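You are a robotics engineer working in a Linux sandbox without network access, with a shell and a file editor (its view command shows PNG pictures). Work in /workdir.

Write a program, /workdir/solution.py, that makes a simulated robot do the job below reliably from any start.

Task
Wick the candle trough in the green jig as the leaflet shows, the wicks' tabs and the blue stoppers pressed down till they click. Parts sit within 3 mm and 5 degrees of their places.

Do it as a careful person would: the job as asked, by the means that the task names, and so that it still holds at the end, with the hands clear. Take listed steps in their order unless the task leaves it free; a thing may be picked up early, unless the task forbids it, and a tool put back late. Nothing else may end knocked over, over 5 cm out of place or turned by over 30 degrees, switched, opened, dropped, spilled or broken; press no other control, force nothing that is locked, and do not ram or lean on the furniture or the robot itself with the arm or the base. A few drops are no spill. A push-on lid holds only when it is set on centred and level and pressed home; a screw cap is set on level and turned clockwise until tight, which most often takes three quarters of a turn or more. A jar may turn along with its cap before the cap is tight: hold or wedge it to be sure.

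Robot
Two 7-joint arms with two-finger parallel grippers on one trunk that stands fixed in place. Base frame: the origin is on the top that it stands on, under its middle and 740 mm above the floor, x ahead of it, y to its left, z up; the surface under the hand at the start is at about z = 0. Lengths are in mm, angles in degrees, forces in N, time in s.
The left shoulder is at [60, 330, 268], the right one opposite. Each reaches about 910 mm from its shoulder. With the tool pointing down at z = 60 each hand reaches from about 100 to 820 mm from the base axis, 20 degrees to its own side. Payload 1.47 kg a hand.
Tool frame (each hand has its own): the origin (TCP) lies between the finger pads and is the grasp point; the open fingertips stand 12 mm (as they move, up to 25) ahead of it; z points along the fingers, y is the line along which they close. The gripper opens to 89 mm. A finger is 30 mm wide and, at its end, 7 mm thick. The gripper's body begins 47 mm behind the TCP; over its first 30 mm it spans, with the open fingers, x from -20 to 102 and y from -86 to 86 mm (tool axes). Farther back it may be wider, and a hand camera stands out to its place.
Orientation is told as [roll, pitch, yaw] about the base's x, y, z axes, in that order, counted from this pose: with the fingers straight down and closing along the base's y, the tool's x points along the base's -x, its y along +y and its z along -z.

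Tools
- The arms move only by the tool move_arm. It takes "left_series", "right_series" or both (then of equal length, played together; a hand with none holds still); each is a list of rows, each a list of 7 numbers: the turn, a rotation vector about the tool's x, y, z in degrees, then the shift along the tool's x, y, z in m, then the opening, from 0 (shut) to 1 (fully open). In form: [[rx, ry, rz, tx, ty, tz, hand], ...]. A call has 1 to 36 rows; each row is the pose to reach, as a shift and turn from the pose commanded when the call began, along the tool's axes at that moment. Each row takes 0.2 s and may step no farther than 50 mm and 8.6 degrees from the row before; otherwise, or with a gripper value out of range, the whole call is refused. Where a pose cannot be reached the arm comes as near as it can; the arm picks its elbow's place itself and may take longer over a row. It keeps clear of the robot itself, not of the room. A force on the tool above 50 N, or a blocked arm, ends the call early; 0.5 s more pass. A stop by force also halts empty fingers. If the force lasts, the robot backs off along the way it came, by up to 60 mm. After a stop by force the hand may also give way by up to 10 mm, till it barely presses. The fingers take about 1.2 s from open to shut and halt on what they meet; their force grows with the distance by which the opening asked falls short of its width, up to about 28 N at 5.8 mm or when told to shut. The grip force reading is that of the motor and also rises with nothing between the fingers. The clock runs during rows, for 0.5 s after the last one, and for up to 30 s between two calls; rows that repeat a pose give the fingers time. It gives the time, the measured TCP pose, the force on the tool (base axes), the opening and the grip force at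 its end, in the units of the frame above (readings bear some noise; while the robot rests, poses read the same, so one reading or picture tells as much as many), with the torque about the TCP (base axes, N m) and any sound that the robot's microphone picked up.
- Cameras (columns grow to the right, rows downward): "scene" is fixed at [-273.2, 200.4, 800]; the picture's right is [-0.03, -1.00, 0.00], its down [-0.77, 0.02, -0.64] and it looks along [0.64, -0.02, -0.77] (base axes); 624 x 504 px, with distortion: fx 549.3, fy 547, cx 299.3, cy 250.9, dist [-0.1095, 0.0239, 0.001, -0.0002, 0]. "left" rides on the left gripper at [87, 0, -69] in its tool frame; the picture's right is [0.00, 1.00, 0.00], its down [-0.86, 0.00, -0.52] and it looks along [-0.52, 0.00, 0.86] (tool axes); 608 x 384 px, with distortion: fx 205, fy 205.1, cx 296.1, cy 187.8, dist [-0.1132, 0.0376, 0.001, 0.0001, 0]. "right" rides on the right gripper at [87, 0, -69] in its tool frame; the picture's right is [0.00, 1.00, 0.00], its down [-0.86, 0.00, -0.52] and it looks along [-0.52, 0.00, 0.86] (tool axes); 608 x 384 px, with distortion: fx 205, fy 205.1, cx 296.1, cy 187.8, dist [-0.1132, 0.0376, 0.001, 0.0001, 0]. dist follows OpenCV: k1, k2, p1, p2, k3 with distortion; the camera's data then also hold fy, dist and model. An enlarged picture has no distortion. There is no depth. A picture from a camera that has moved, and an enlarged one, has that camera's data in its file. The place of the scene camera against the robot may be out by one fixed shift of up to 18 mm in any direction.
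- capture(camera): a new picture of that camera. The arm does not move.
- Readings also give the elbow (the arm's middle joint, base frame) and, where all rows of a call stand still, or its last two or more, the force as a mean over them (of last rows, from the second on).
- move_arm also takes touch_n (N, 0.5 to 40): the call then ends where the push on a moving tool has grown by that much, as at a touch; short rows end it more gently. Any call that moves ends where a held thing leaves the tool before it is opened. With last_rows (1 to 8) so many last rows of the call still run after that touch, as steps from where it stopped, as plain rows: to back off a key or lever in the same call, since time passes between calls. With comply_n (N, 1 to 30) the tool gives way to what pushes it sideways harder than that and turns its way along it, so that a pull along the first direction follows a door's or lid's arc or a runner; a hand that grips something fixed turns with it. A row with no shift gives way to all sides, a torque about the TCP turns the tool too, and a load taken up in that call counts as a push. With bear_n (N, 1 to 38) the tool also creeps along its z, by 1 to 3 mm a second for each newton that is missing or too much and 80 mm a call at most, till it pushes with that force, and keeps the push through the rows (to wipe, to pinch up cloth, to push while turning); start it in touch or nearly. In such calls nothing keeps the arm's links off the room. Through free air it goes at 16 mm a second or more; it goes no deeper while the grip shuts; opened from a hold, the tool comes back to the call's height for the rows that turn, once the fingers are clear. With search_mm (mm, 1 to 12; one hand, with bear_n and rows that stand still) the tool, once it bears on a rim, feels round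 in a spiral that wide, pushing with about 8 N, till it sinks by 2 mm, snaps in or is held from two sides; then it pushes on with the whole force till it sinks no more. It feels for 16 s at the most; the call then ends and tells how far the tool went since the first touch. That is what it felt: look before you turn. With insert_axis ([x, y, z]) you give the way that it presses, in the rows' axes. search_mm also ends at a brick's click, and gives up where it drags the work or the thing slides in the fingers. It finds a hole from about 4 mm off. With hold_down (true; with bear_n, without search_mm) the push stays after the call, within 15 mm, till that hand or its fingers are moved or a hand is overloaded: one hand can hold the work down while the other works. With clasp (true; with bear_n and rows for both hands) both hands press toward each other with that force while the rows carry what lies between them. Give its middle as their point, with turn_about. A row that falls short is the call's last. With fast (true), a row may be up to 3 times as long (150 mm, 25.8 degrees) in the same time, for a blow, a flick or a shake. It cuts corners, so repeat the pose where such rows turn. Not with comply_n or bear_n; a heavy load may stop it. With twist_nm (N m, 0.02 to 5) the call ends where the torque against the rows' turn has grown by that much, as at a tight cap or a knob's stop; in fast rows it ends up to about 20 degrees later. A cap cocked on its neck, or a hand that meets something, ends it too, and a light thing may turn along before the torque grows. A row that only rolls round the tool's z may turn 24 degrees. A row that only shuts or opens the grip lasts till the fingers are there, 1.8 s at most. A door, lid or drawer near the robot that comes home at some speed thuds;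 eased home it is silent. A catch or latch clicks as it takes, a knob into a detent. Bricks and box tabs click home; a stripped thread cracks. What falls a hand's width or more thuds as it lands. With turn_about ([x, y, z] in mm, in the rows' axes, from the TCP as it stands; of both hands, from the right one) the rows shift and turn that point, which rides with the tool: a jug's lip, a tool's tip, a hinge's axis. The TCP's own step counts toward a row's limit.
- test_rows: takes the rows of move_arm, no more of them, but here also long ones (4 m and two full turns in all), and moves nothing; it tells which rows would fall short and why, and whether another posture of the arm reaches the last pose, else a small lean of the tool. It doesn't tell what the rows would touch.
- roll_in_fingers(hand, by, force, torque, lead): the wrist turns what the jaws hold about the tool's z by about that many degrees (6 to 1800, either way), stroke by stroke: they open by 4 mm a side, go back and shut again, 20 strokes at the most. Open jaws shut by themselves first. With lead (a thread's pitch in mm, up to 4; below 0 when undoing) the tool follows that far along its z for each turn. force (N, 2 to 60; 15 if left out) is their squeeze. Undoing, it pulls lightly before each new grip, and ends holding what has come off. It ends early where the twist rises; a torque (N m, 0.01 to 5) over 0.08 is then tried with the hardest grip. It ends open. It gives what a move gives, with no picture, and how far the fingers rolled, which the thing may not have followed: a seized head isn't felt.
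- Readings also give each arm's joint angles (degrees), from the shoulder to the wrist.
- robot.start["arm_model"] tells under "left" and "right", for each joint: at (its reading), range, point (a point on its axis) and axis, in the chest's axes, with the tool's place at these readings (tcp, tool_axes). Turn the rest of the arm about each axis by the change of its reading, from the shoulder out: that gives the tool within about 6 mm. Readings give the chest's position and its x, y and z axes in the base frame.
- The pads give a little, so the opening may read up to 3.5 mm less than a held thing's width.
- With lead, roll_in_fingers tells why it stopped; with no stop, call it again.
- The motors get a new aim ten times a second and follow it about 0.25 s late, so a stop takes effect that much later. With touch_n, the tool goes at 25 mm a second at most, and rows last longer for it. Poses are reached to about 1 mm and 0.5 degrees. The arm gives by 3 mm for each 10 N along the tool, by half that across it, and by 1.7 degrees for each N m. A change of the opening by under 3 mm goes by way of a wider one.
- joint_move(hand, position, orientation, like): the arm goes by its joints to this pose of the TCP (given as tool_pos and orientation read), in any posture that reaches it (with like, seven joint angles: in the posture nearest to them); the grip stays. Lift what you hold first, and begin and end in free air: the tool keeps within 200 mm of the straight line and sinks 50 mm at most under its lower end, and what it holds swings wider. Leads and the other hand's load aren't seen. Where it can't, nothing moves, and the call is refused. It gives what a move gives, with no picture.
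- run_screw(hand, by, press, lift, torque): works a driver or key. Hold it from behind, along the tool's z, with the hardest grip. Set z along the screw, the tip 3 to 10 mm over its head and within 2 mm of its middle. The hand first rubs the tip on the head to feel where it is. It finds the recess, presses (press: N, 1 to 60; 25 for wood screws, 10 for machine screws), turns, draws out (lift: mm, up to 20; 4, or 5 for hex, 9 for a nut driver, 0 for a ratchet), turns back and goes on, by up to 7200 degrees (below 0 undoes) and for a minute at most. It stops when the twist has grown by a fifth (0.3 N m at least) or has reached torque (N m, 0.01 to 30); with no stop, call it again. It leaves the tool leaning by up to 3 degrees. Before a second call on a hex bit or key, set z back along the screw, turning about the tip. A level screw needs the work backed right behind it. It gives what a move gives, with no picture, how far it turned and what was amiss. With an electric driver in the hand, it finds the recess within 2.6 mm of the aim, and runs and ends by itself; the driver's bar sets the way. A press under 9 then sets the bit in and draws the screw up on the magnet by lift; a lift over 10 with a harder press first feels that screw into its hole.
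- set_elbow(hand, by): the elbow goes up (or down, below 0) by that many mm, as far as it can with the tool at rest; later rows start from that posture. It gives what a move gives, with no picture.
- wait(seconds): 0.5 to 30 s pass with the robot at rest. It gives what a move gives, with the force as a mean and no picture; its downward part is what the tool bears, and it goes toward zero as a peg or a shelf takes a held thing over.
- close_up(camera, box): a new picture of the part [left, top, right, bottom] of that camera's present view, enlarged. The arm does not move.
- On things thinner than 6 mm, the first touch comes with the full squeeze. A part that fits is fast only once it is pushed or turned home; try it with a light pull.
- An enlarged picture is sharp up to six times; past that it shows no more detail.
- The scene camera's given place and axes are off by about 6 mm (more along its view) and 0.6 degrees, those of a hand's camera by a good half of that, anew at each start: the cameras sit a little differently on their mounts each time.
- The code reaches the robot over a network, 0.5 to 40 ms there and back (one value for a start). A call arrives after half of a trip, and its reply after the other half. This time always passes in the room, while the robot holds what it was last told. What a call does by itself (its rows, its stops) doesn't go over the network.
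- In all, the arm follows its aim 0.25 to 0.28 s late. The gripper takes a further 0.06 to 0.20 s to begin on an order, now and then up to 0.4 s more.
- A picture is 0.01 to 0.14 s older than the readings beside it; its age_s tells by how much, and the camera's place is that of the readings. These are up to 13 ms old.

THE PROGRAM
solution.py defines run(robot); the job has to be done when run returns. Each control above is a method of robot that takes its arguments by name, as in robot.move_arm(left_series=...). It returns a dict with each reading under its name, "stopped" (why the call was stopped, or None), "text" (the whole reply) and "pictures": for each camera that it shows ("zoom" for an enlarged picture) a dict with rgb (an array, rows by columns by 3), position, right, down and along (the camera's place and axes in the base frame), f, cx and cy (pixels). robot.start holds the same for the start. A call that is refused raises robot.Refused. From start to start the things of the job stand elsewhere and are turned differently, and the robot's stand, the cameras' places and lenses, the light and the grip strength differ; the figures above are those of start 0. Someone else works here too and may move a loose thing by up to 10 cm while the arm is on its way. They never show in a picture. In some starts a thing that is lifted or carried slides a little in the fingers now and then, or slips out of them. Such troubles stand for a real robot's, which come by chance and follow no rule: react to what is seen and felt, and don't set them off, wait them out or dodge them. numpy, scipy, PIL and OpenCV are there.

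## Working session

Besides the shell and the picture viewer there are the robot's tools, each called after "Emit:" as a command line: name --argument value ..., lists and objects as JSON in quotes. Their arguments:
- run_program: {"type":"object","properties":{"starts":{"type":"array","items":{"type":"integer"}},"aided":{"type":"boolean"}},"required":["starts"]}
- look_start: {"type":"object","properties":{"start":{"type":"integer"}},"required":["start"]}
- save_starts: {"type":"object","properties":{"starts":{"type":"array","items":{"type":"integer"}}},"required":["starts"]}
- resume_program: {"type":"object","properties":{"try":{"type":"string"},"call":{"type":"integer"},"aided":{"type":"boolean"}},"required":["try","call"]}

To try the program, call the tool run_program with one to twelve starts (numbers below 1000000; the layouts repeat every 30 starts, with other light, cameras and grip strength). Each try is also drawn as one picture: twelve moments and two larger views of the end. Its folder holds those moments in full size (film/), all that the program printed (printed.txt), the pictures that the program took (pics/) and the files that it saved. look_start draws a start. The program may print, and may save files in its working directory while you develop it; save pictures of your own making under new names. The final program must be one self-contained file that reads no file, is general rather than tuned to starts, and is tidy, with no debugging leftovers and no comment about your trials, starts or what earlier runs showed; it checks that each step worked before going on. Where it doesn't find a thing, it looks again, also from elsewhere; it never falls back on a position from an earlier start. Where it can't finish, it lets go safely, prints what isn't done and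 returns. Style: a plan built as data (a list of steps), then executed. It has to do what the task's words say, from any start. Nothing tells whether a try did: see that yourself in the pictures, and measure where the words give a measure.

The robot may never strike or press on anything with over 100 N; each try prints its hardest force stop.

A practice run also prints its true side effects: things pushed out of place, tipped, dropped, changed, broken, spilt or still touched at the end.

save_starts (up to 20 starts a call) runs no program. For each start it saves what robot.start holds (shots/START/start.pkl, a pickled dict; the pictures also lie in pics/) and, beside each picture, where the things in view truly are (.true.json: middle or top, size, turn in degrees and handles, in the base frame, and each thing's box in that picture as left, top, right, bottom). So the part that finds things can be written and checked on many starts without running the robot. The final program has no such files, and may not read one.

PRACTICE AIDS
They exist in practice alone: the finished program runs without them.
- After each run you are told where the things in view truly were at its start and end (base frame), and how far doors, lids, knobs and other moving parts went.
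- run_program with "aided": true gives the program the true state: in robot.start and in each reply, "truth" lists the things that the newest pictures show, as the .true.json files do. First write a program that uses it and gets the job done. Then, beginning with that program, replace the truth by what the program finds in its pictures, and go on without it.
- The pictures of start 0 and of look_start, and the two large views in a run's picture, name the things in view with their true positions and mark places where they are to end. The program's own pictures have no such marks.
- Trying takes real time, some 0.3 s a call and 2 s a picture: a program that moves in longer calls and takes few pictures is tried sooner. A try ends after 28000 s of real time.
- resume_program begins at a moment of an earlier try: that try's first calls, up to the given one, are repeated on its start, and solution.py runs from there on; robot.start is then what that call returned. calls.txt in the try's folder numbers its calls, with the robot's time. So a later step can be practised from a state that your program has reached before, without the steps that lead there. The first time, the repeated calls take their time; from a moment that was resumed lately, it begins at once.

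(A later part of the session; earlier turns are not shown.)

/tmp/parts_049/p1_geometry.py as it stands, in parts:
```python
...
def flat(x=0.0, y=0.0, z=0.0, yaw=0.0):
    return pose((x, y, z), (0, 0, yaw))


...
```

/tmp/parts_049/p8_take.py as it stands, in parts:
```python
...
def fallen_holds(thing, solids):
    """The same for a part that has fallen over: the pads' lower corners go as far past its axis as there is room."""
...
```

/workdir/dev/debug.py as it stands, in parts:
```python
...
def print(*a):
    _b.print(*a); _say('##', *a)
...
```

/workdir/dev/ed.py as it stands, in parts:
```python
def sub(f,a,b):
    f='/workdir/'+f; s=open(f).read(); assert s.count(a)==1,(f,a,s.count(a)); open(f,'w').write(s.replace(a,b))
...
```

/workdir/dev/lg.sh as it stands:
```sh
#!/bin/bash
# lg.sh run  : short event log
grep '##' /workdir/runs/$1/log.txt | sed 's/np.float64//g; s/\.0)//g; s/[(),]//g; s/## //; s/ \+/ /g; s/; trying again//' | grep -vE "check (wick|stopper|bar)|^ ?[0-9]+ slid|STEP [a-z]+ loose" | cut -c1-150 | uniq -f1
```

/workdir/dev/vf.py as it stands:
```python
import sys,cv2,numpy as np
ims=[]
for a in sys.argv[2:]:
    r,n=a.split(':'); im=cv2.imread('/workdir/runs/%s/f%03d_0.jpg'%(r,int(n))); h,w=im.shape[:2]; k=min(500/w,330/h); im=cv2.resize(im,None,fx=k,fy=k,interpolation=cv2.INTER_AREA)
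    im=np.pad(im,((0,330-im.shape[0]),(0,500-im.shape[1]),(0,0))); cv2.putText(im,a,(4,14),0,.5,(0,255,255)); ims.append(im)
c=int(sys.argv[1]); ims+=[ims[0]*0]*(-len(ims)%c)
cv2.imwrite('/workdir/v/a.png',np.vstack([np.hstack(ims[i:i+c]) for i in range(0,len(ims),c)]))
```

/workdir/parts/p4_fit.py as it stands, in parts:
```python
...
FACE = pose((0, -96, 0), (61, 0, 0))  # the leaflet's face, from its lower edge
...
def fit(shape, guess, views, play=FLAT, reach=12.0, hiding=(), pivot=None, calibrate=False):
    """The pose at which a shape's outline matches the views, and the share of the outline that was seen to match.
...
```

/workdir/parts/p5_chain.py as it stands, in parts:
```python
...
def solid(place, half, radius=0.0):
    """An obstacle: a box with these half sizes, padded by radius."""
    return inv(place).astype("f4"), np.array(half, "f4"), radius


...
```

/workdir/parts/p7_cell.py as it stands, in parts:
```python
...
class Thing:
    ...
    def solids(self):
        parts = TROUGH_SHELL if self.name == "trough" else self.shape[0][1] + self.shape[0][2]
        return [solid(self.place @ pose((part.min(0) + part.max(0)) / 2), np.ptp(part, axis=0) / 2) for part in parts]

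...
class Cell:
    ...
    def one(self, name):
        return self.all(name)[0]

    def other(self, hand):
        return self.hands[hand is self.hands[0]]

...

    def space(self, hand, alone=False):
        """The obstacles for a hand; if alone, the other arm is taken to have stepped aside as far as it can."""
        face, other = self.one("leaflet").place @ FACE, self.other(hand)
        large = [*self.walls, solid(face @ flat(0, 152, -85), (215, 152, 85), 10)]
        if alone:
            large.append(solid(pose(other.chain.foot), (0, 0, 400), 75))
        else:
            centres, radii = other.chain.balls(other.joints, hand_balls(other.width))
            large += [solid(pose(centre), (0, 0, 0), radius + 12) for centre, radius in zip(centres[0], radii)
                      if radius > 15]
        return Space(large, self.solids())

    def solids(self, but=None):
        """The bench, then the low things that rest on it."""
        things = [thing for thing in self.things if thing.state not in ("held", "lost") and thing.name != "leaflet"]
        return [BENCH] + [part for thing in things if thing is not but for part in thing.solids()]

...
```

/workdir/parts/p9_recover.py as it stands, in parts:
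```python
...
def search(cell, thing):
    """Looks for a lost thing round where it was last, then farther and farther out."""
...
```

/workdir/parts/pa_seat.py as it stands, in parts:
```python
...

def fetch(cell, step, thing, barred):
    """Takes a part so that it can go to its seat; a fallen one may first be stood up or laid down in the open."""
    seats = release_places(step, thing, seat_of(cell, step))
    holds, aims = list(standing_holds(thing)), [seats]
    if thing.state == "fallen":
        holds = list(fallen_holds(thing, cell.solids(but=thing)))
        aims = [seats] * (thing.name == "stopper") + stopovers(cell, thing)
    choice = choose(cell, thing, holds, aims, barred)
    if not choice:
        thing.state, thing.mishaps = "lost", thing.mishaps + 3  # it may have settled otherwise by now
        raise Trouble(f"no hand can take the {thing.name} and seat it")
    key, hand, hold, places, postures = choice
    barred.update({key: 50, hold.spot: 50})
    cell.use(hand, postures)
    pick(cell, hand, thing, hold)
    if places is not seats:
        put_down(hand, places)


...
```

Emit:
run_program --starts '[277,307,337,316,346,60,61,62,64,65,77,286]' --aided true

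```text
start 277: the program ran to its end; ended at 583 s after 426 calls; force stops 0; side effects: none; picture: runs/054_start277/film.png
truly, at the start (base frame, mm): candle trough middle [431.0, 208.0, 23.0], turned -134.0 degrees; centring bar middle [256.0, 272.0, 16.0], turned -144.0 degrees; trough wick middle [111.0, -140.0, 51.0], turned -171.0 degrees; wick stopper middle [-65.0, -82.0, 18.0], turned -135.0 degrees; trough wick middle [66.0, -148.0, 51.0], turned -171.0 degrees; wick stopper middle [-99.0, -113.0, 18.0], turned -135.0 degrees; trough wick middle [22.0, -155.0, 51.0], turned -171.0 degrees; wick stopper middle [-132.0, -143.0, 18.0], turned -135.0 degrees; leaflet middle [429.0, -55.0, 133.0], turned -133.0 degrees; bar rest middle [248.0, 282.0, 6.0], turned -144.0 degrees; wick holder middle [66.0, -148.0, 7.0], turned -171.0 degrees
truly, at the end (base frame, mm): candle trough middle [185.0, 62.0, 35.0], turned -135.0 degrees; centring bar middle [186.0, 61.0, 62.0], turned -135.0 degrees; trough wick middle [147.0, 22.0, 62.0], turned -165.0 degrees; wick stopper middle [147.0, 22.0, 70.0], turned -178.0 degrees; trough wick middle [185.0, 62.0, 62.0], turned -127.0 degrees; wick stopper middle [186.0, 61.0, 70.0], turned -162.0 degrees; trough wick middle [224.0, 101.0, 62.0], turned -135.0 degrees; wick stopper middle [224.0, 100.0, 70.0], turned 170.0 degrees; leaflet middle [429.0, -55.0, 133.0], turned -133.0 degrees; wick holder middle [66.0, -146.0, 7.0], turned -171.0 degrees; bar rest middle [248.0, 282.0, 6.0], turned -144.0 degrees; stopper holder middle [-98.0, -113.0, 7.0], turned -137.0 degrees
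the wick left the fingers; trying again
The trough is wicked.
real time 605

start 307: the program ran to its end; ended at 600 s after 421 calls; force stops 0; side effects: none; picture: runs/054_start307/film.png
truly, at the start (base frame, mm): candle trough middle [431.0, 208.0, 23.0], turned -134.0 degrees; centring bar middle [256.0, 272.0, 16.0], turned -144.0 degrees; trough wick middle [111.0, -140.0, 51.0], turned -171.0 degrees; wick stopper middle [-65.0, -82.0, 18.0], turned -135.0 degrees; trough wick middle [66.0, -148.0, 51.0], turned -171.0 degrees; wick stopper middle [-99.0, -113.0, 18.0], turned -135.0 degrees; trough wick middle [22.0, -155.0, 51.0], turned -171.0 degrees; wick stopper middle [-132.0, -143.0, 18.0], turned -135.0 degrees; leaflet middle [429.0, -56.0, 133.0], turned -133.0 degrees; bar rest middle [248.0, 282.0, 6.0], turned -144.0 degrees
truly, at the end (base frame, mm): candle trough middle [186.0, 62.0, 35.0], turned -135.0 degrees; centring bar middle [186.0, 62.0, 62.0], turned -135.0 degrees; trough wick middle [147.0, 23.0, 62.0], turned -165.0 degrees; wick stopper middle [147.0, 23.0, 70.0], turned -84.0 degrees; trough wick middle [186.0, 62.0, 62.0], turned -135.0 degrees; wick stopper middle [186.0, 62.0, 70.0], turned 164.0 degrees; trough wick middle [225.0, 101.0, 62.0], turned -135.0 degrees; wick stopper middle [225.0, 101.0, 70.0], turned 172.0 degrees; leaflet middle [429.0, -56.0, 133.0], turned -133.0 degrees; wick holder middle [66.0, -147.0, 7.0], turned -171.0 degrees; bar rest middle [248.0, 282.0, 6.0], turned -144.0 degrees; stopper holder middle [-98.0, -112.0, 7.0], turned -137.0 degrees
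the stopper has shifted in the fingers; trying again
The trough is wicked.
real time 666

start 337: the program ran to its end; ended at 705 s after 496 calls; force stops 0; side effects: none; picture: runs/054_start337/film.png
truly, at the start (base frame, mm): candle trough middle [431.0, 208.0, 23.0], turned -134.0 degrees; centring bar middle [256.0, 272.0, 16.0], turned -144.0 degrees; trough wick middle [111.0, -140.0, 51.0], turned -171.0 degrees; wick stopper middle [-65.0, -82.0, 18.0], turned -135.0 degrees; trough wick middle [66.0, -148.0, 51.0], turned -171.0 degrees; wick stopper middle [-99.0, -113.0, 18.0], turned -135.0 degrees; trough wick middle [22.0, -155.0, 51.0], turned -171.0 degrees; wick stopper middle [-132.0, -143.0, 18.0], turned -135.0 degrees; leaflet middle [429.0, -55.0, 133.0], turned -133.0 degrees; bar rest middle [248.0, 282.0, 6.0], turned -144.0 degrees
truly, at the end (base frame, mm): candle trough middle [186.0, 62.0, 35.0], turned -135.0 degrees; centring bar middle [186.0, 62.0, 62.0], turned -135.0 degrees; trough wick middle [147.0, 23.0, 62.0], turned -165.0 degrees; wick stopper middle [147.0, 23.0, 70.0], turned 175.0 degrees; trough wick middle [186.0, 62.0, 62.0], turned -135.0 degrees; wick stopper middle [186.0, 62.0, 70.0], turned -146.0 degrees; trough wick middle [225.0, 101.0, 62.0], turned -105.0 degrees; wick stopper middle [225.0, 101.0, 70.0], turned -80.0 degrees; leaflet middle [429.0, -55.0, 133.0], turned -133.0 degrees; wick holder middle [67.0, -147.0, 7.0], turned -171.0 degrees; bar rest middle [248.0, 282.0, 6.0], turned -144.0 degrees; stopper holder middle [-99.0, -113.0, 7.0], turned -137.0 degrees
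the trough is not where it was; trying again
DROPPED stopper; trying again
The trough is wicked.
real time 681

start 316: the program ran to its end; ended at 500 s after 366 calls; force stops 0; side effects: none; picture: runs/054_start316/film.png
truly, at the start (base frame, mm): candle trough middle [460.0, 275.0, 23.0], turned -140.0 degrees; centring bar middle [389.0, 429.0, 16.0], turned -140.0 degrees; trough wick middle [136.0, -97.0, 51.0], turned -143.0 degrees; wick stopper middle [-5.0, 112.0, 18.0], turned -136.0 degrees; trough wick middle [100.0, -124.0, 51.0], turned -143.0 degrees; wick stopper middle [-38.0, 82.0, 18.0], turned -136.0 degrees; trough wick middle [64.0, -151.0, 51.0], turned -143.0 degrees; wick stopper middle [-72.0, 52.0, 18.0], turned -136.0 degrees; leaflet middle [469.0, -37.0, 133.0], turned -146.0 degrees; bar rest middle [381.0, 439.0, 6.0], turned -140.0 degrees; wick holder middle [100.0, -124.0, 7.0], turned -143.0 degrees
truly, at the end (base frame, mm): candle trough middle [257.0, 133.0, 35.0], turned -135.0 degrees; centring bar middle [257.0, 133.0, 62.0], turned -135.0 degrees; trough wick middle [218.0, 94.0, 62.0], turned -135.0 degrees; wick stopper middle [218.0, 94.0, 70.0], turned -95.0 degrees; trough wick middle [257.0, 133.0, 62.0], turned -105.0 degrees; wick stopper middle [257.0, 133.0, 70.0], turned -33.0 degrees; trough wick middle [295.0, 172.0, 62.0], turned -75.0 degrees; wick stopper middle [296.0, 172.0, 70.0], turned -30.0 degrees; leaflet middle [469.0, -37.0, 133.0], turned -146.0 degrees; stopper holder middle [-39.0, 82.0, 7.0], turned -138.0 degrees; wick holder middle [100.0, -123.0, 7.0], turned -143.0 degrees; bar rest middle [381.0, 439.0, 6.0], turned -140.0 degrees
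The trough is wicked.
real time 565

start 346: the program ran to its end; ended at 803 s after 539 calls; force stops 0; side effects: none; picture: runs/054_start346/film.png
truly, at the start (base frame, mm): candle trough middle [460.0, 275.0, 23.0], turned -140.0 degrees; centring bar middle [389.0, 429.0, 16.0], turned -140.0 degrees; trough wick middle [136.0, -97.0, 51.0], turned -143.0 degrees; wick stopper middle [-5.0, 112.0, 18.0], turned -136.0 degrees; trough wick middle [100.0, -124.0, 51.0], turned -143.0 degrees; wick stopper middle [-38.0, 82.0, 18.0], turned -136.0 degrees; trough wick middle [64.0, -151.0, 51.0], turned -143.0 degrees; wick stopper middle [-72.0, 52.0, 18.0], turned -136.0 degrees; leaflet middle [469.0, -37.0, 133.0], turned -146.0 degrees; wick holder middle [100.0, -124.0, 7.0], turned -143.0 degrees; bar rest middle [381.0, 439.0, 6.0], turned -140.0 degrees
truly, at the end (base frame, mm): candle trough middle [257.0, 132.0, 35.0], turned -135.0 degrees; centring bar middle [257.0, 132.0, 62.0], turned -135.0 degrees; trough wick middle [218.0, 93.0, 62.0], turned -135.0 degrees; wick stopper middle [257.0, 132.0, 70.0], turned -91.0 degrees; trough wick middle [257.0, 132.0, 62.0], turned -105.0 degrees; wick stopper middle [296.0, 171.0, 70.0], turned -33.0 degrees; trough wick middle [296.0, 171.0, 62.0], turned -75.0 degrees; wick stopper middle [218.0, 93.0, 70.0], turned 172.0 degrees; leaflet middle [470.0, -44.0, 133.0], turned -147.0 degrees; wick holder middle [100.0, -123.0, 7.0], turned -144.0 degrees; stopper holder middle [-38.0, 82.0, 7.0], turned -138.0 degrees; bar rest middle [381.0, 439.0, 6.0], turned -140.0 degrees
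the trough left the fingers; trying again
DROPPED stopper; trying again
the fingers met something on the way to the stopper; trying again
the fingers met something on the way to the stopper; trying again
The trough is wicked.
real time 751

start 60: the program ran to its end; ended at 522 s after 394 calls; force stops 0; side effects: none; picture: runs/054_start60/film.png
truly, at the start (base frame, mm): candle trough middle [565.0, 360.0, 23.0], turned -95.0 degrees; centring bar middle [376.0, 417.0, 16.0], turned -140.0 degrees; trough wick middle [160.0, 1.0, 51.0], turned -109.0 degrees; wick stopper middle [147.0, 175.0, 18.0], turned -130.0 degrees; trough wick middle [146.0, -41.0, 51.0], turned -109.0 degrees; wick stopper middle [117.0, 142.0, 18.0], turned -130.0 degrees; wick stopper middle [87.0, 109.0, 18.0], turned -130.0 degrees; leaflet middle [429.0, -7.0, 133.0], turned -138.0 degrees; bar rest middle [368.0, 427.0, 6.0], turned -140.0 degrees; wick holder middle [146.0, -41.0, 7.0], turned -109.0 degrees
truly, at the end (base frame, mm): candle trough middle [327.0, 203.0, 35.0], turned -135.0 degrees; centring bar middle [327.0, 203.0, 62.0], turned -135.0 degrees; trough wick middle [289.0, 164.0, 62.0], turned -75.0 degrees; wick stopper middle [288.0, 164.0, 70.0], turned -122.0 degrees; trough wick middle [327.0, 203.0, 62.0], turned -45.0 degrees; wick stopper middle [327.0, 203.0, 70.0], turned -96.0 degrees; trough wick middle [366.0, 242.0, 62.0], turned -45.0 degrees; wick stopper middle [366.0, 242.0, 70.0], turned -98.0 degrees; leaflet middle [429.0, -7.0, 133.0], turned -138.0 degrees; stopper holder middle [117.0, 142.0, 7.0], turned -132.0 degrees; bar rest middle [368.0, 427.0, 6.0], turned -140.0 degrees; wick holder middle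 [146.0, -41.0, 7.0], turned -109.0 degrees
The trough is wicked.
real time 585

start 61: the program ran to its end; ended at 454 s after 327 calls; force stops 0; side effects: none; picture: runs/054_start61/film.png
truly, at the start (base frame, mm): candle trough middle [169.0, 25.0, 23.0], turned -29.0 degrees; centring bar middle [-12.0, -117.0, 16.0], turned -49.0 degrees; trough wick middle [542.0, -268.0, 51.0], turned -65.0 degrees; wick stopper middle [232.0, -387.0, 18.0], turned -7.0 degrees; trough wick middle [561.0, -309.0, 51.0], turned -65.0 degrees; wick stopper middle [276.0, -394.0, 18.0], turned -7.0 degrees; trough wick middle [580.0, -350.0, 51.0], turned -65.0 degrees; wick stopper middle [321.0, -401.0, 18.0], turned -7.0 degrees; leaflet middle [548.0, 20.0, 133.0], turned -48.0 degrees; stopper holder middle [276.0, -394.0, 7.0], turned -9.0 degrees; wick holder middle [561.0, -309.0, 7.0], turned -65.0 degrees
truly, at the end (base frame, mm): candle trough middle [292.0, -168.0, 35.0], turned -45.0 degrees; centring bar middle [292.0, -168.0, 62.0], turned -45.0 degrees; trough wick middle [331.0, -206.0, 62.0], turned -45.0 degrees; wick stopper middle [331.0, -207.0, 70.0], turned 33.0 degrees; trough wick middle [292.0, -168.0, 62.0], turned -45.0 degrees; wick stopper middle [292.0, -168.0, 70.0], turned 75.0 degrees; trough wick middle [253.0, -129.0, 62.0], turned -15.0 degrees; wick stopper middle [253.0, -129.0, 70.0], turned 18.0 degrees; stopper holder middle [276.0, -394.0, 7.0], turned -9.0 degrees; leaflet middle [548.0, 20.0, 133.0], turned -48.0 degrees; wick holder middle [561.0, -309.0, 7.0], turned -65.0 degrees; bar rest middle [-22.0, -126.0, 6.0], turned -49.0 degrees
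The trough is wicked.
real time 509

start 62: the program ran to its end; ended at 520 s after 368 calls; force stops 0; side effects: none; picture: runs/054_start62/film.png
truly, at the start (base frame, mm): candle trough middle [576.0, 392.0, 23.0], turned -155.0 degrees; centring bar middle [434.0, 446.0, 16.0], turned -136.0 degrees; trough wick middle [268.0, 47.0, 51.0], turned -141.0 degrees; wick stopper middle [134.0, 235.0, 18.0], turned -107.0 degrees; trough wick middle [234.0, 19.0, 51.0], turned -141.0 degrees; wick stopper middle [119.0, 193.0, 18.0], turned -107.0 degrees; trough wick middle [199.0, -10.0, 51.0], turned -141.0 degrees; wick stopper middle [105.0, 150.0, 18.0], turned -107.0 degrees; leaflet middle [554.0, -8.0, 133.0], turned -145.0 degrees; bar rest middle [425.0, 455.0, 6.0], turned -136.0 degrees; wick holder middle [234.0, 19.0, 7.0], turned -141.0 degrees
truly, at the end (base frame, mm): candle trough middle [328.0, 203.0, 35.0], turned -135.0 degrees; centring bar middle [328.0, 203.0, 62.0], turned -135.0 degrees; trough wick middle [289.0, 164.0, 62.0], turned -135.0 degrees; wick stopper middle [289.0, 164.0, 70.0], turned -94.0 degrees; trough wick middle [328.0, 203.0, 62.0], turned -105.0 degrees; wick stopper middle [328.0, 203.0, 70.0], turned -134.0 degrees; trough wick middle [367.0, 242.0, 62.0], turned -105.0 degrees; wick stopper middle [367.0, 242.0, 70.0], turned -75.0 degrees; wick holder middle [233.0, 20.0, 7.0], turned -141.0 degrees; stopper holder middle [119.0, 193.0, 7.0], turned -109.0 degrees; leaflet middle [554.0, -8.0, 133.0], turned -145.0 degrees; bar rest middle [425.0, 455.0, 6.0], turned -136.0 degrees
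The trough is wicked.
real time 557

start 64: the program ran to its end; ended at 582 s after 426 calls; force stops 0; side effects: none; picture: runs/054_start64/film.png
truly, at the start (base frame, mm): candle trough middle [556.0, 303.0, 23.0], turned -110.0 degrees; centring bar middle [336.0, 450.0, 16.0], turned -121.0 degrees; trough wick middle [246.0, 45.0, 51.0], turned -159.0 degrees; wick stopper middle [123.0, 202.0, 18.0], turned -104.0 degrees; trough wick middle [204.0, 29.0, 51.0], turned -159.0 degrees; wick stopper middle [111.0, 159.0, 18.0], turned -104.0 degrees; trough wick middle [162.0, 13.0, 51.0], turned -159.0 degrees; wick stopper middle [99.0, 116.0, 18.0], turned -104.0 degrees; leaflet middle [520.0, -28.0, 133.0], turned -143.0 degrees; bar rest middle [325.0, 457.0, 6.0], turned -121.0 degrees
truly, at the end (base frame, mm): candle trough middle [328.0, 203.0, 35.0], turned -135.0 degrees; centring bar middle [328.0, 203.0, 62.0], turned -135.0 degrees; trough wick middle [289.0, 164.0, 62.0], turned -135.0 degrees; wick stopper middle [289.0, 164.0, 70.0], turned -133.0 degrees; trough wick middle [328.0, 203.0, 62.0], turned -135.0 degrees; wick stopper middle [328.0, 203.0, 70.0], turned -127.0 degrees; trough wick middle [367.0, 242.0, 62.0], turned -105.0 degrees; wick stopper middle [367.0, 242.0, 70.0], turned -26.0 degrees; wick holder middle [204.0, 29.0, 7.0], turned -159.0 degrees; stopper holder middle [111.0, 159.0, 7.0], turned -106.0 degrees; leaflet middle [520.0, -28.0, 133.0], turned -143.0 degrees; bar rest middle [325.0, 457.0, 6.0], turned -121.0 degrees
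the bar left the fingers; trying again
the bar is not where it was; trying again
The trough is wicked.
real time 585

start 65: the program ran to its end; ended at 758 s after 533 calls; force stops 0; side effects: none; picture: runs/054_start65/film.png
truly, at the start (base frame, mm): candle trough middle [606.0, 388.0, 23.0], turned -150.0 degrees; centring bar middle [354.0, 448.0, 16.0], turned -136.0 degrees; trough wick middle [255.0, 25.0, 51.0], turned -124.0 degrees; wick stopper middle [148.0, 216.0, 18.0], turned -112.0 degrees; trough wick middle [231.0, -12.0, 51.0], turned -124.0 degrees; wick stopper middle [130.0, 175.0, 18.0], turned -112.0 degrees; trough wick middle [206.0, -50.0, 51.0], turned -124.0 degrees; wick stopper middle [112.0, 134.0, 18.0], turned -112.0 degrees; bar rest middle [345.0, 458.0, 6.0], turned -136.0 degrees; leaflet middle [610.0, 29.0, 133.0], turned -132.0 degrees; wick holder middle [231.0, -12.0, 7.0], turned -124.0 degrees
truly, at the end (base frame, mm): candle trough middle [328.0, 203.0, 35.0], turned -135.0 degrees; centring bar middle [328.0, 203.0, 62.0], turned -135.0 degrees; trough wick middle [289.0, 165.0, 62.0], turned -105.0 degrees; wick stopper middle [328.0, 203.0, 70.0], turned -113.0 degrees; trough wick middle [328.0, 203.0, 62.0], turned -75.0 degrees; wick stopper middle [367.0, 242.0, 70.0], turned -120.0 degrees; trough wick middle [367.0, 242.0, 62.0], turned -75.0 degrees; wick stopper middle [289.0, 164.0, 70.0], turned -99.0 degrees; stopper holder middle [130.0, 176.0, 7.0], turned -114.0 degrees; wick holder middle [230.0, -12.0, 7.0], turned -124.0 degrees; bar rest middle [345.0, 457.0, 6.0], turned -136.0 degrees; leaflet middle [612.0, 28.0, 133.0], turned -133.0 degrees
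DROPPED stopper; trying again
the fingers met something on the way to the stopper; trying again
the fingers met something on the way to the stopper; trying again
The trough is wicked.
real time 747

start 77: the program ran to its end; ended at 603 s after 435 calls; force stops 0; side effects: none; picture: runs/054_start77/film.png
truly, at the start (base frame, mm): candle trough middle [339.0, 321.0, 23.0], turned -79.0 degrees; centring bar middle [185.0, 419.0, 16.0], turned -93.0 degrees; trough wick middle [214.0, -141.0, 51.0], turned -55.0 degrees; wick stopper middle [37.0, -110.0, 18.0], turned -72.0 degrees; trough wick middle [240.0, -178.0, 51.0], turned -55.0 degrees; wick stopper middle [49.0, -153.0, 18.0], turned -72.0 degrees; trough wick middle [266.0, -214.0, 51.0], turned -55.0 degrees; wick stopper middle [62.0, -197.0, 18.0], turned -72.0 degrees; leaflet middle [516.0, 49.0, 133.0], turned -86.0 degrees; wick holder middle [240.0, -178.0, 7.0], turned -55.0 degrees
truly, at the end (base frame, mm): candle trough middle [188.0, 75.0, 35.0], turned -90.0 degrees; centring bar middle [188.0, 74.0, 62.0], turned 90.0 degrees; trough wick middle [188.0, 20.0, 62.0], turned -60.0 degrees; wick stopper middle [188.0, 19.0, 70.0], turned -46.0 degrees; trough wick middle [188.0, 75.0, 62.0], turned -60.0 degrees; wick stopper middle [188.0, 74.0, 70.0], turned -29.0 degrees; trough wick middle [188.0, 130.0, 62.0], turned -30.0 degrees; wick stopper middle [188.0, 129.0, 70.0], turned 82.0 degrees; leaflet middle [516.0, 48.0, 133.0], turned -86.0 degrees; wick holder middle [239.0, -177.0, 7.0], turned -55.0 degrees; stopper holder middle [48.0, -151.0, 7.0], turned -74.0 degrees; bar rest middle [172.0, 420.0, 6.0], turned -93.0 degrees
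DROPPED stopper; trying again
The trough is wicked.
real time 645

start 286: the program ran to its end; ended at 492 s after 355 calls; force stops 0; side effects: none; picture: runs/054_start286/film.png
truly, at the start (base frame, mm): candle trough middle [460.0, 275.0, 23.0], turned -140.0 degrees; centring bar middle [389.0, 429.0, 16.0], turned -140.0 degrees; trough wick middle [136.0, -97.0, 51.0], turned -143.0 degrees; wick stopper middle [-5.0, 112.0, 18.0], turned -136.0 degrees; trough wick middle [100.0, -124.0, 51.0], turned -143.0 degrees; wick stopper middle [-38.0, 82.0, 18.0], turned -136.0 degrees; trough wick middle [64.0, -151.0, 51.0], turned -143.0 degrees; wick stopper middle [-72.0, 52.0, 18.0], turned -136.0 degrees; leaflet middle [469.0, -37.0, 133.0], turned -146.0 degrees; wick holder middle [100.0, -124.0, 7.0], turned -143.0 degrees; bar rest middle [381.0, 439.0, 6.0], turned -140.0 degrees
truly, at the end (base frame, mm): candle trough middle [257.0, 133.0, 35.0], turned -135.0 degrees; centring bar middle [257.0, 133.0, 62.0], turned -135.0 degrees; trough wick middle [218.0, 94.0, 62.0], turned -135.0 degrees; wick stopper middle [218.0, 94.0, 70.0], turned -92.0 degrees; trough wick middle [257.0, 133.0, 62.0], turned -105.0 degrees; wick stopper middle [257.0, 133.0, 70.0], turned -22.0 degrees; trough wick middle [296.0, 172.0, 62.0], turned -75.0 degrees; wick stopper middle [296.0, 172.0, 70.0], turned -77.0 degrees; leaflet middle [469.0, -37.0, 133.0], turned -146.0 degrees; stopper holder middle [-38.0, 82.0, 7.0], turned -138.0 degrees; wick holder middle [100.0, -123.0, 7.0], turned -143.0 degrees; bar rest middle [381.0, 439.0, 6.0], turned -140.0 degrees
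The trough is wicked.
real time 534
```

```bash
cd /workdir && for s in 277 307 337 316 346 60 61 62 64 65 77; do echo "== $s"; dev/lg.sh 054_start$s | grep -vE "POP|wicked|real time|look_round|mode" | cut -c1-120; done
```

```text
== 277
 184 the wick left the fingers
 240 stray wick True loose [ 65.69 -146.54 51. ] lean 0 truth [66.0 -147.0 51.0]
 240 in leaflet frame [ 311.62 -208.51 12. ]
 475 could not inject the right hand can't get there
== 307
 421 could not inject the right hand can't get there
 580 the stopper has shifted in the fingers
== 337
 69 the trough is not where it was
 468 DROPPED stopper
 506 stray stopper True fallen [408.26 82.1 8. ] lean 90 truth [408.0 82.0 7.0]
 506 in leaflet frame [ -85.84 -111.86 7.98]
 510 STEP stopper fallen 0 'right' 7 -0 -7 1 lean 0 n 12 open 27
== 316
 387 could not inject the left hand can't get there
== 346
 71 the trough left the fingers
 431 DROPPED stopper
 477 stray stopper True fallen [515.91 122.18 9.19] lean 99 truth [516.0 122.0 8.0]
 477 in leaflet frame [-130.95 -108.3 8.87]
 481 STEP stopper fallen 0 'right' 8 0 -6 1 lean 0 n 12 open 27
 520 the fingers met something on the way to the stopper
 559 stray stopper True fallen [516.53 121.78 8.2 ] lean 94 truth [516.0 122.0 8.0]
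 559 in leaflet frame [-131.2 -107.61 8.05]
 561 STEP stopper fallen 0 'left' 8 -0 -6 1 lean 0 n 12 open 27
 577 the fingers met something on the way to the stopper
 611 stray stopper True fallen [516.34 121.92 8.53] lean 95 truth [516.0 122.0 8.0]
 611 in leaflet frame [-131.12 -107.85 8.35]
 689 STEP stopper fallen 0 'right' 8 0 -6 1 lean 0 n 12 open 27
== 60
 396 could not inject the left hand can't get there
== 61
 359 could not inject the right hand can't get there
== 62
 357 could not inject the left hand can't get there
== 64
 272 the bar left the fingers
 317 the bar is not where it was
 422 could not inject the left hand can't get there
== 65
 389 DROPPED stopper
 442 stray stopper True fallen [627.45 205.56 9.35] lean 98 truth [627.0 206.0 8.0]
 442 in leaflet frame [-142.83 -111.99 9.06]
 449 STEP stopper fallen 0 'left' 8 0 -6 1 lean 0 n 12 open 27
 469 the fingers met something on the way to the stopper
 519 stray stopper True fallen [628.66 205.83 8.01] lean 94 truth [629.0 206.0 7.0]
 519 in leaflet frame [-143.85 -111.29 7.88]
 524 STEP stopper fallen 0 'left' 8 0 -7 1 lean 0 n 12 open 27
 539 the fingers met something on the way to the stopper
 581 stray stopper True fallen [628.55 205.95 8.44] lean 95 truth [629.0 206.0 7.0]
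 581 in leaflet frame [-143.86 -111.45 8.28]
 685 STEP stopper fallen 0 'left' 8 0 -6 1 lean 0 n 12 open 27
== 77
 400 DROPPED stopper
 459 stray stopper True fallen [420.03 271.15 7.94] lean 92 truth [420.0 271.0 7.0]
 459 in leaflet frame [-231.22 -84.64 7.87]
 462 STEP stopper fallen 0 'left' 7 -0 -7 1 lean 0 n 12 open 27
```

```bash
cd /workdir && for s in 346 65; do grep -B5 "met something" runs/054_start$s/log.txt | grep -v "joint" | cut -c1-150; n=$(grep -n "STEP stopper fallen" runs/054_start$s/log.txt | tail -1 | cut -d: -f1); sed -n "$n,+22p" runs/054_start$s/log.txt | grep -v joint | cut -c1-150 | head -8; echo; done; grep -B4 "has shifted" runs/054_start307/log.txt | cut -c1-150
```

```text
 518   fit056 stopper q1.00 [-0.42  0.11  0.  ] y-26.1 l99.2 d [-0.42  0.11  0.  ] 
 519 321 move_ r t468 [508.4, 125.6, 54.8] [  0 -45 -26] F [-0.5, -0.3, -0.3] w 26.6 n8   
 520 322 move_ r t471 [508.0, 126.6, 40.5] [  0 -45 -26] F [-0.7, 0.8, 0.2] w 26.6 n14 touch 4 STOP stopped in row 10 (right hand): the forc 
 520 ## the fingers met something on the way to the stopper; trying again
--
 574   fit075 stopper q0.99 [-0.16 -0.06  0.  ] y-25.2 l94.5 d [-0.16 -0.06  0.  ] 
 575 365 move_ l t543 [509.2, 125.1, 54.6] [  0 -45 -25] F [-0.9, -0.5, 0.9] w 26.9 n9   
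 577 366 move_ l t546 [509.3, 125.9, 35.6] [  0 -45 -25] F [0.8, 0.5, 1.5] w 26.9 n14 touch 4 STOP stopped in row 13 (left hand): the force 
 577 ## the fingers met something on the way to the stopper; trying again
 689 ## STEP stopper fallen (0, 'right', np.float64(8.0), np.float64(0.0), np.float64(-6.0), np.float64(1.0)) lean 0 n 12 open 27
 695 480 move_ r t720 [238.1, -336.1, 968.7] [-89  47  90] F [-0.4, 0.6, 0.7] w 26.3 n1   
 699   fit104 stopper q0.96 [-0.18 -0.08  0.  ] y-25.3 l95.1 d [-0.18 -0.08  0.  ] 
 701 487 move_ r t729 [509.4, 125.6, 54.3] [  0 -45 -25] F [0.8, 0.0, 0.9] w 26.3 n8   
 703 488 move_ r t733 [508.9, 125.6, 29.4] [  0 -45 -25] F [-0.6, 0.1, 0.8] w 26.3 n14 touch 4  
 704 489 move_ r t734 [508.9, 125.6, 29.2] [  0 -45 -25] F [-0.9, 0.1, 0.5] w 14.2 n1   
 706 490 move_ r t736 [508.9, 125.8, 128.5] [  0 -45 -25] F [0.6, -0.2, 0.8] w 14.2 n8   
 713   fit105 stopper q0.86 [ 7.7  -0.17  1.08] y-0.2 l1.0 d [ 0.17 -0.16 -0.03] 

 465   fit048 stopper q0.98 [0.32 0.7  0.  ] y-56.4 l98.1 d [0.32 0.7  0.  ] 
 467 281 move_ l t384 [623.4, 212.2, 55.3] [  0 -45 -56] F [0.9, -0.5, 0.2] w 26.7 n8   
 469 282 move_ l t387 [624.2, 212.6, 37.7] [  0 -45 -56] F [0.2, 1.4, 0.4] w 26.7 n14 touch 4 STOP stopped in row 13 (left hand): the force 
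 469 ## the fingers met something on the way to the stopper; trying again
--
 536   fit067 stopper q0.98 [ 0.57 -0.04  0.  ] y-56.4 l93.6 d [ 0.57 -0.04  0.  ] 
 537 322 move_ l t453 [624.1, 213.5, 53.9] [  0 -45 -56] F [-0.6, 0.0, 0.3] w 26.8 n8   
 539 323 move_ l t456 [624.7, 213.1, 36.4] [  0 -45 -56] F [-1.6, -0.3, 0.6] w 26.8 n14 touch 4 STOP stopped in row 12 (left hand): the force 
 539 ## the fingers met something on the way to the stopper; trying again
 685 ## STEP stopper fallen (0, 'left', np.float64(8.0), np.float64(0.0), np.float64(-6.0), np.float64(1.0)) lean 0 n 12 open 27
 689 469 move_ l t669 [-17.2, 216.5, 852.3] [-73  38  -8] F [0.3, -1.3, -0.2] w 26.7 n1   
 695   fit097 stopper q0.98 [0.27 0.6  0.  ] y-56.4 l94.6 d [0.27 0.6  0.  ] 
 696 477 move_ l t682 [624.5, 211.6, 54.7] [  0 -45 -56] F [-0.4, -0.3, -0.8] w 26.7 n8   
 697 478 move_ l t685 [624.3, 213.8, 32.4] [  0 -45 -57] F [-1.5, 1.0, 0.3] w 26.7 n14 touch 4 STOP stopped in row 14 (left hand): the force 
 698 479 move_ l t686 [624.3, 213.4, 32.7] [  0 -45 -57] F [-0.7, 1.1, 0.8] w 26.7 n2   
 699 480 move_ l t687 [624.3, 213.4, 32.8] [  0 -45 -57] F [0.6, -0.2, -0.3] w 14.0 n1   
 700 481 move_ l t689 [623.9, 213.8, 132.7] [  0 -45 -57] F [0.6, 0.5, 0.3] w 14.0 n8   

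 576 338 joint r t486 [147.5, 23.2, 158.7] [  0 -15  46] F [-0.4, 0.2, 0.2] w 13.9 q [  94  -24  -15  155  -24   38 -128] dq 2   
 579   fit041 stopper q0.37 [  4.46  -0.21 -12.61] y179.9 l0.1 d [-0.55 -0.21  0.01] 
 580   fit042 stopper q0.39 [  5.27  -0.2  -12.11] y179.9 l1.5 d [ 0.26 -0.2   0.51] 
 580 ## slid? stopper [ 0.26 -0.2   0.51] q0.39
 580 ## the stopper has shifted in the fingers; trying again
```

```bash
cd /workdir && python - <<'E'
exec(open('/workdir/dev/ed.py').read())
import glob
sub('parts/p7_cell.py','''        face, other = self.one("leaflet").place @ FACE, self.other(hand)
        large = [*self.walls, solid(face @ flat(0, 152, -85), (215, 152, 85), 10)]
''','''        large, other = [*self.walls, self.leaflet(215, 10)], self.other(hand)
''')
sub('parts/p7_cell.py','''    def space(self, hand, alone=False):''','''    def leaflet(self, half_width=210, padding=0):
        """The leaflet as an obstacle, filled in behind its face."""
        return solid(self.one("leaflet").place @ FACE @ flat(0, 152, -85), (half_width, 152, 85), padding)

    def space(self, hand, alone=False):''')
f=[p for p in glob.glob('/workdir/parts/*.py') if 'def fetch' in open(p).read()][0].replace('/workdir/','')
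sub(f,'fallen_holds(thing, cell.solids(but=thing))','fallen_holds(thing, [*cell.solids(but=thing), cell.leaflet()])')
E
python - <<'E'
import glob,re,numpy as np
R=[]
for f in sorted(glob.glob('/workdir/runs/04[5-9]_*/log.txt')+glob.glob('/workdir/runs/05[24]_*/log.txt')):
    L=open(f).read().split('\n')
    for i,l in enumerate(L):
        m=re.search(r'fit(\d+) stopper q([\d.]+) ',l)
        if m and float(m[2])<0.62 and any(' tip ' in x or 'shifted' in x for x in L[i+1:i+4]): R.append((f.split('/')[3],int(m[1]),float(m[2])))
print(R)
E
python dev/vf.py 3 054_start307:41 054_start307:42 054_start307:40
```

```text
[('045_start27', 55, 0.59), ('045_start27', 56, 0.59), ('045_start27', 61, 0.46), ('045_start27', 62, 0.59), ('046_start66', 120, 0.51), ('046_start66', 121, 0.5), ('046_start71', 108, 0.53), ('046_start71', 109, 0.53), ('046_start76', 142, 0.51), ('046_start76', 143, 0.53), ('047_start60', 92, 0.5), ('047_start60', 123, 0.61), ('047_start62', 42, 0.55), ('047_start62', 43, 0.56), ('047_start62', 49, 0.51), ('047_start71', 48, 0.59), ('047_start71', 49, 0.51), ('052_start277', 43, 0.48), ('052_start277', 44, 0.49), ('052_start307', 41, 0.41), ('052_start307', 42, 0.4), ('052_start337', 43, 0.6), ('052_start337', 44, 0.61), ('052_start367', 41, 0.48), ('052_start367', 42, 0.48), ('054_start277', 47, 0.48), ('054_start277', 48, 0.49), ('054_start307', 41, 0.37), ('054_start307', 42, 0.39), ('054_start337', 63, 0.49), ('054_start337', 64, 0.52)]
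```

View /workdir/v/a.png

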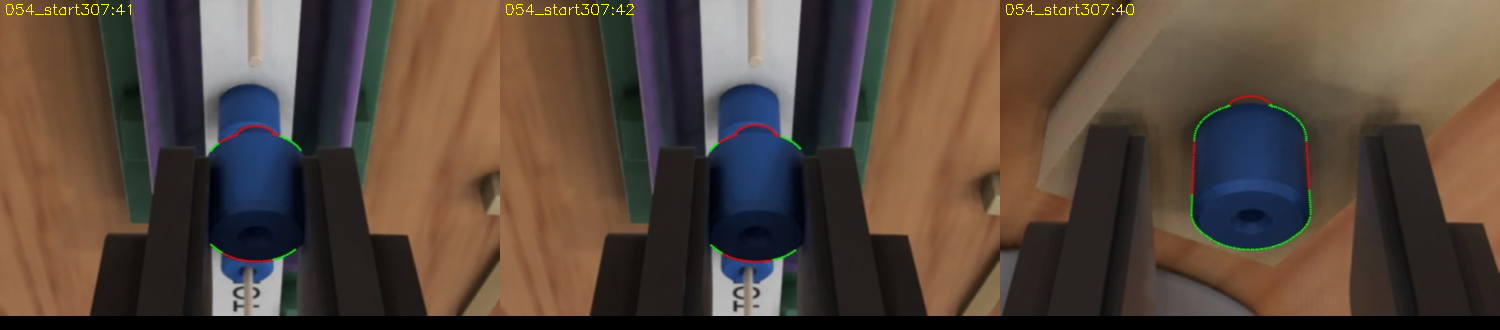

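```bash
cd /workdir && ls && wc -l parts/*.py && diff -r /tmp/parts_049 parts
```

```text
build.sh
dev
mont.py
parts
pics
runs
shots
solution.py
start0
v
   93 parts/p1_geometry.py
   99 parts/p2_views.py
   90 parts/p3_search.py
  180 parts/p4_fit.py
  217 parts/p5_chain.py
  174 parts/p6_hand.py
  226 parts/p7_cell.py
  214 parts/p8_take.py
  160 parts/p9_recover.py
  300 parts/pa_seat.py
 1753 total
diff -r /tmp/parts_049/p4_fit.py parts/p4_fit.py
27a28,29
> FACE = pose((0, -96, 0), (61, 0, 0))  # the leaflet's face, from its lower edge
> PRINT = moved(FACE, box(np.linspace(-210, 210, 8), np.linspace(30, 304, 6), (0,)))
diff -r /tmp/parts_049/p5_chain.py parts/p5_chain.py
22a23,27
> def leeway(space, centres, radii):
>     """How far balls are from the large solids; down at the bench, a fingertip may use up the padding of those."""
>     return distance(space.large, centres) - radii + 22 * ((radii < 8) & (centres[..., 2] < 70))
> 
> 
135c140
<         large = distance(space.large, centres) - radii
---
>         large = leeway(space, centres, radii)
diff -r /tmp/parts_049/p7_cell.py parts/p7_cell.py
66a67,70
>     def leaflet(self, half_width=210, padding=0):
>         """The leaflet as an obstacle, filled in behind its face."""
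>         return solid(self.one("leaflet").place @ FACE @ flat(0, 152, -85), (half_width, 152, 85), padding)
> 
69,70c73
<         face, other = self.one("leaflet").place @ pose((0, -96, 0), (61, 0, 0)), self.other(hand)
<         large = [*self.walls, solid(face @ flat(0, 152, -85), (215, 152, 85), 10)]
---
>         large, other = [*self.walls, self.leaflet(215, 10)], self.other(hand)
195c198
<         return distance(STAND + self.space(hand, True).large, rays).min(1) > 6
---
>         return np.minimum(distance(STAND, rays), leeway(self.space(hand, True), rays, 0)).min(1) > 6
diff -r /tmp/parts_049/p9_recover.py parts/p9_recover.py
43a44
>         lookalike = cell.hiding("leaflet") if name == "wick" else [moved(cell.one("leaflet").place, PRINT)]
52c53
<             self.images.append(np.where(view.sight(cell.hiding("leaflet")) == FAR, image, -1).astype("f4"))
---
>             self.images.append(np.where(view.sight(lookalike) == FAR, image, -1).astype("f4"))
137c138,139
<     if match < (0.66 if thing.name == "wick" else 0.5):
---
>     fellows = cell.all(thing.name, "loose", "fallen", "seated")
>     if match < (0.66 if thing.name == "wick" else 0.5) or any(apart(place, each.place) < 12 for each in fellows):
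diff -r /tmp/parts_049/pa_seat.py parts/pa_seat.py
79,81c79,82
<             tip = raised(seat, WICK_TOP - BAR_TOP)
<             tip, match = fit(SHAPES["tip"], tip, [view], (1.2, 1.2, 0.7, 0, 0, 0), 2.5, thing.bodies())
<             target = raised(tip, (seat - tip)[2, 3]) if match > 0.7 else seat
---
>             plumb = raised(seat, WICK_TOP - BAR_TOP)
>             tip, match = fit(SHAPES["tip"], plumb, [view], (1.2, 1.2, 0.7, 0, 0, 0), 2.5, thing.bodies())
>             if match > 0.55 + 0.15 * apart(tip, plumb):  # a poor match far off may be the lettering on the bar
>                 target = raised(tip, (seat - tip)[2, 3])
176c177,180
<     """The better of some places for a lying part: where a hand can slant in over its top end, so as to stand it up."""
---
>     """The better of some places for a lying part: where a hand can slant in over its top end, so as to stand it up.
> 
>     Its camera then hangs low, and should have bare bench under it.
>     """
180a185,186
>     for index, camera in enumerate(tracks[:, -1] @ cell.active.mount):
>         costs[index] += 0.5 * (~cell.bare & within(flat(*camera[:2, 3]), (50, 50))).sum()
201c207
<         holds = list(fallen_holds(thing, cell.solids(but=thing)))
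---
>         holds = list(fallen_holds(thing, [*cell.solids(but=thing), cell.leaflet()]))
```

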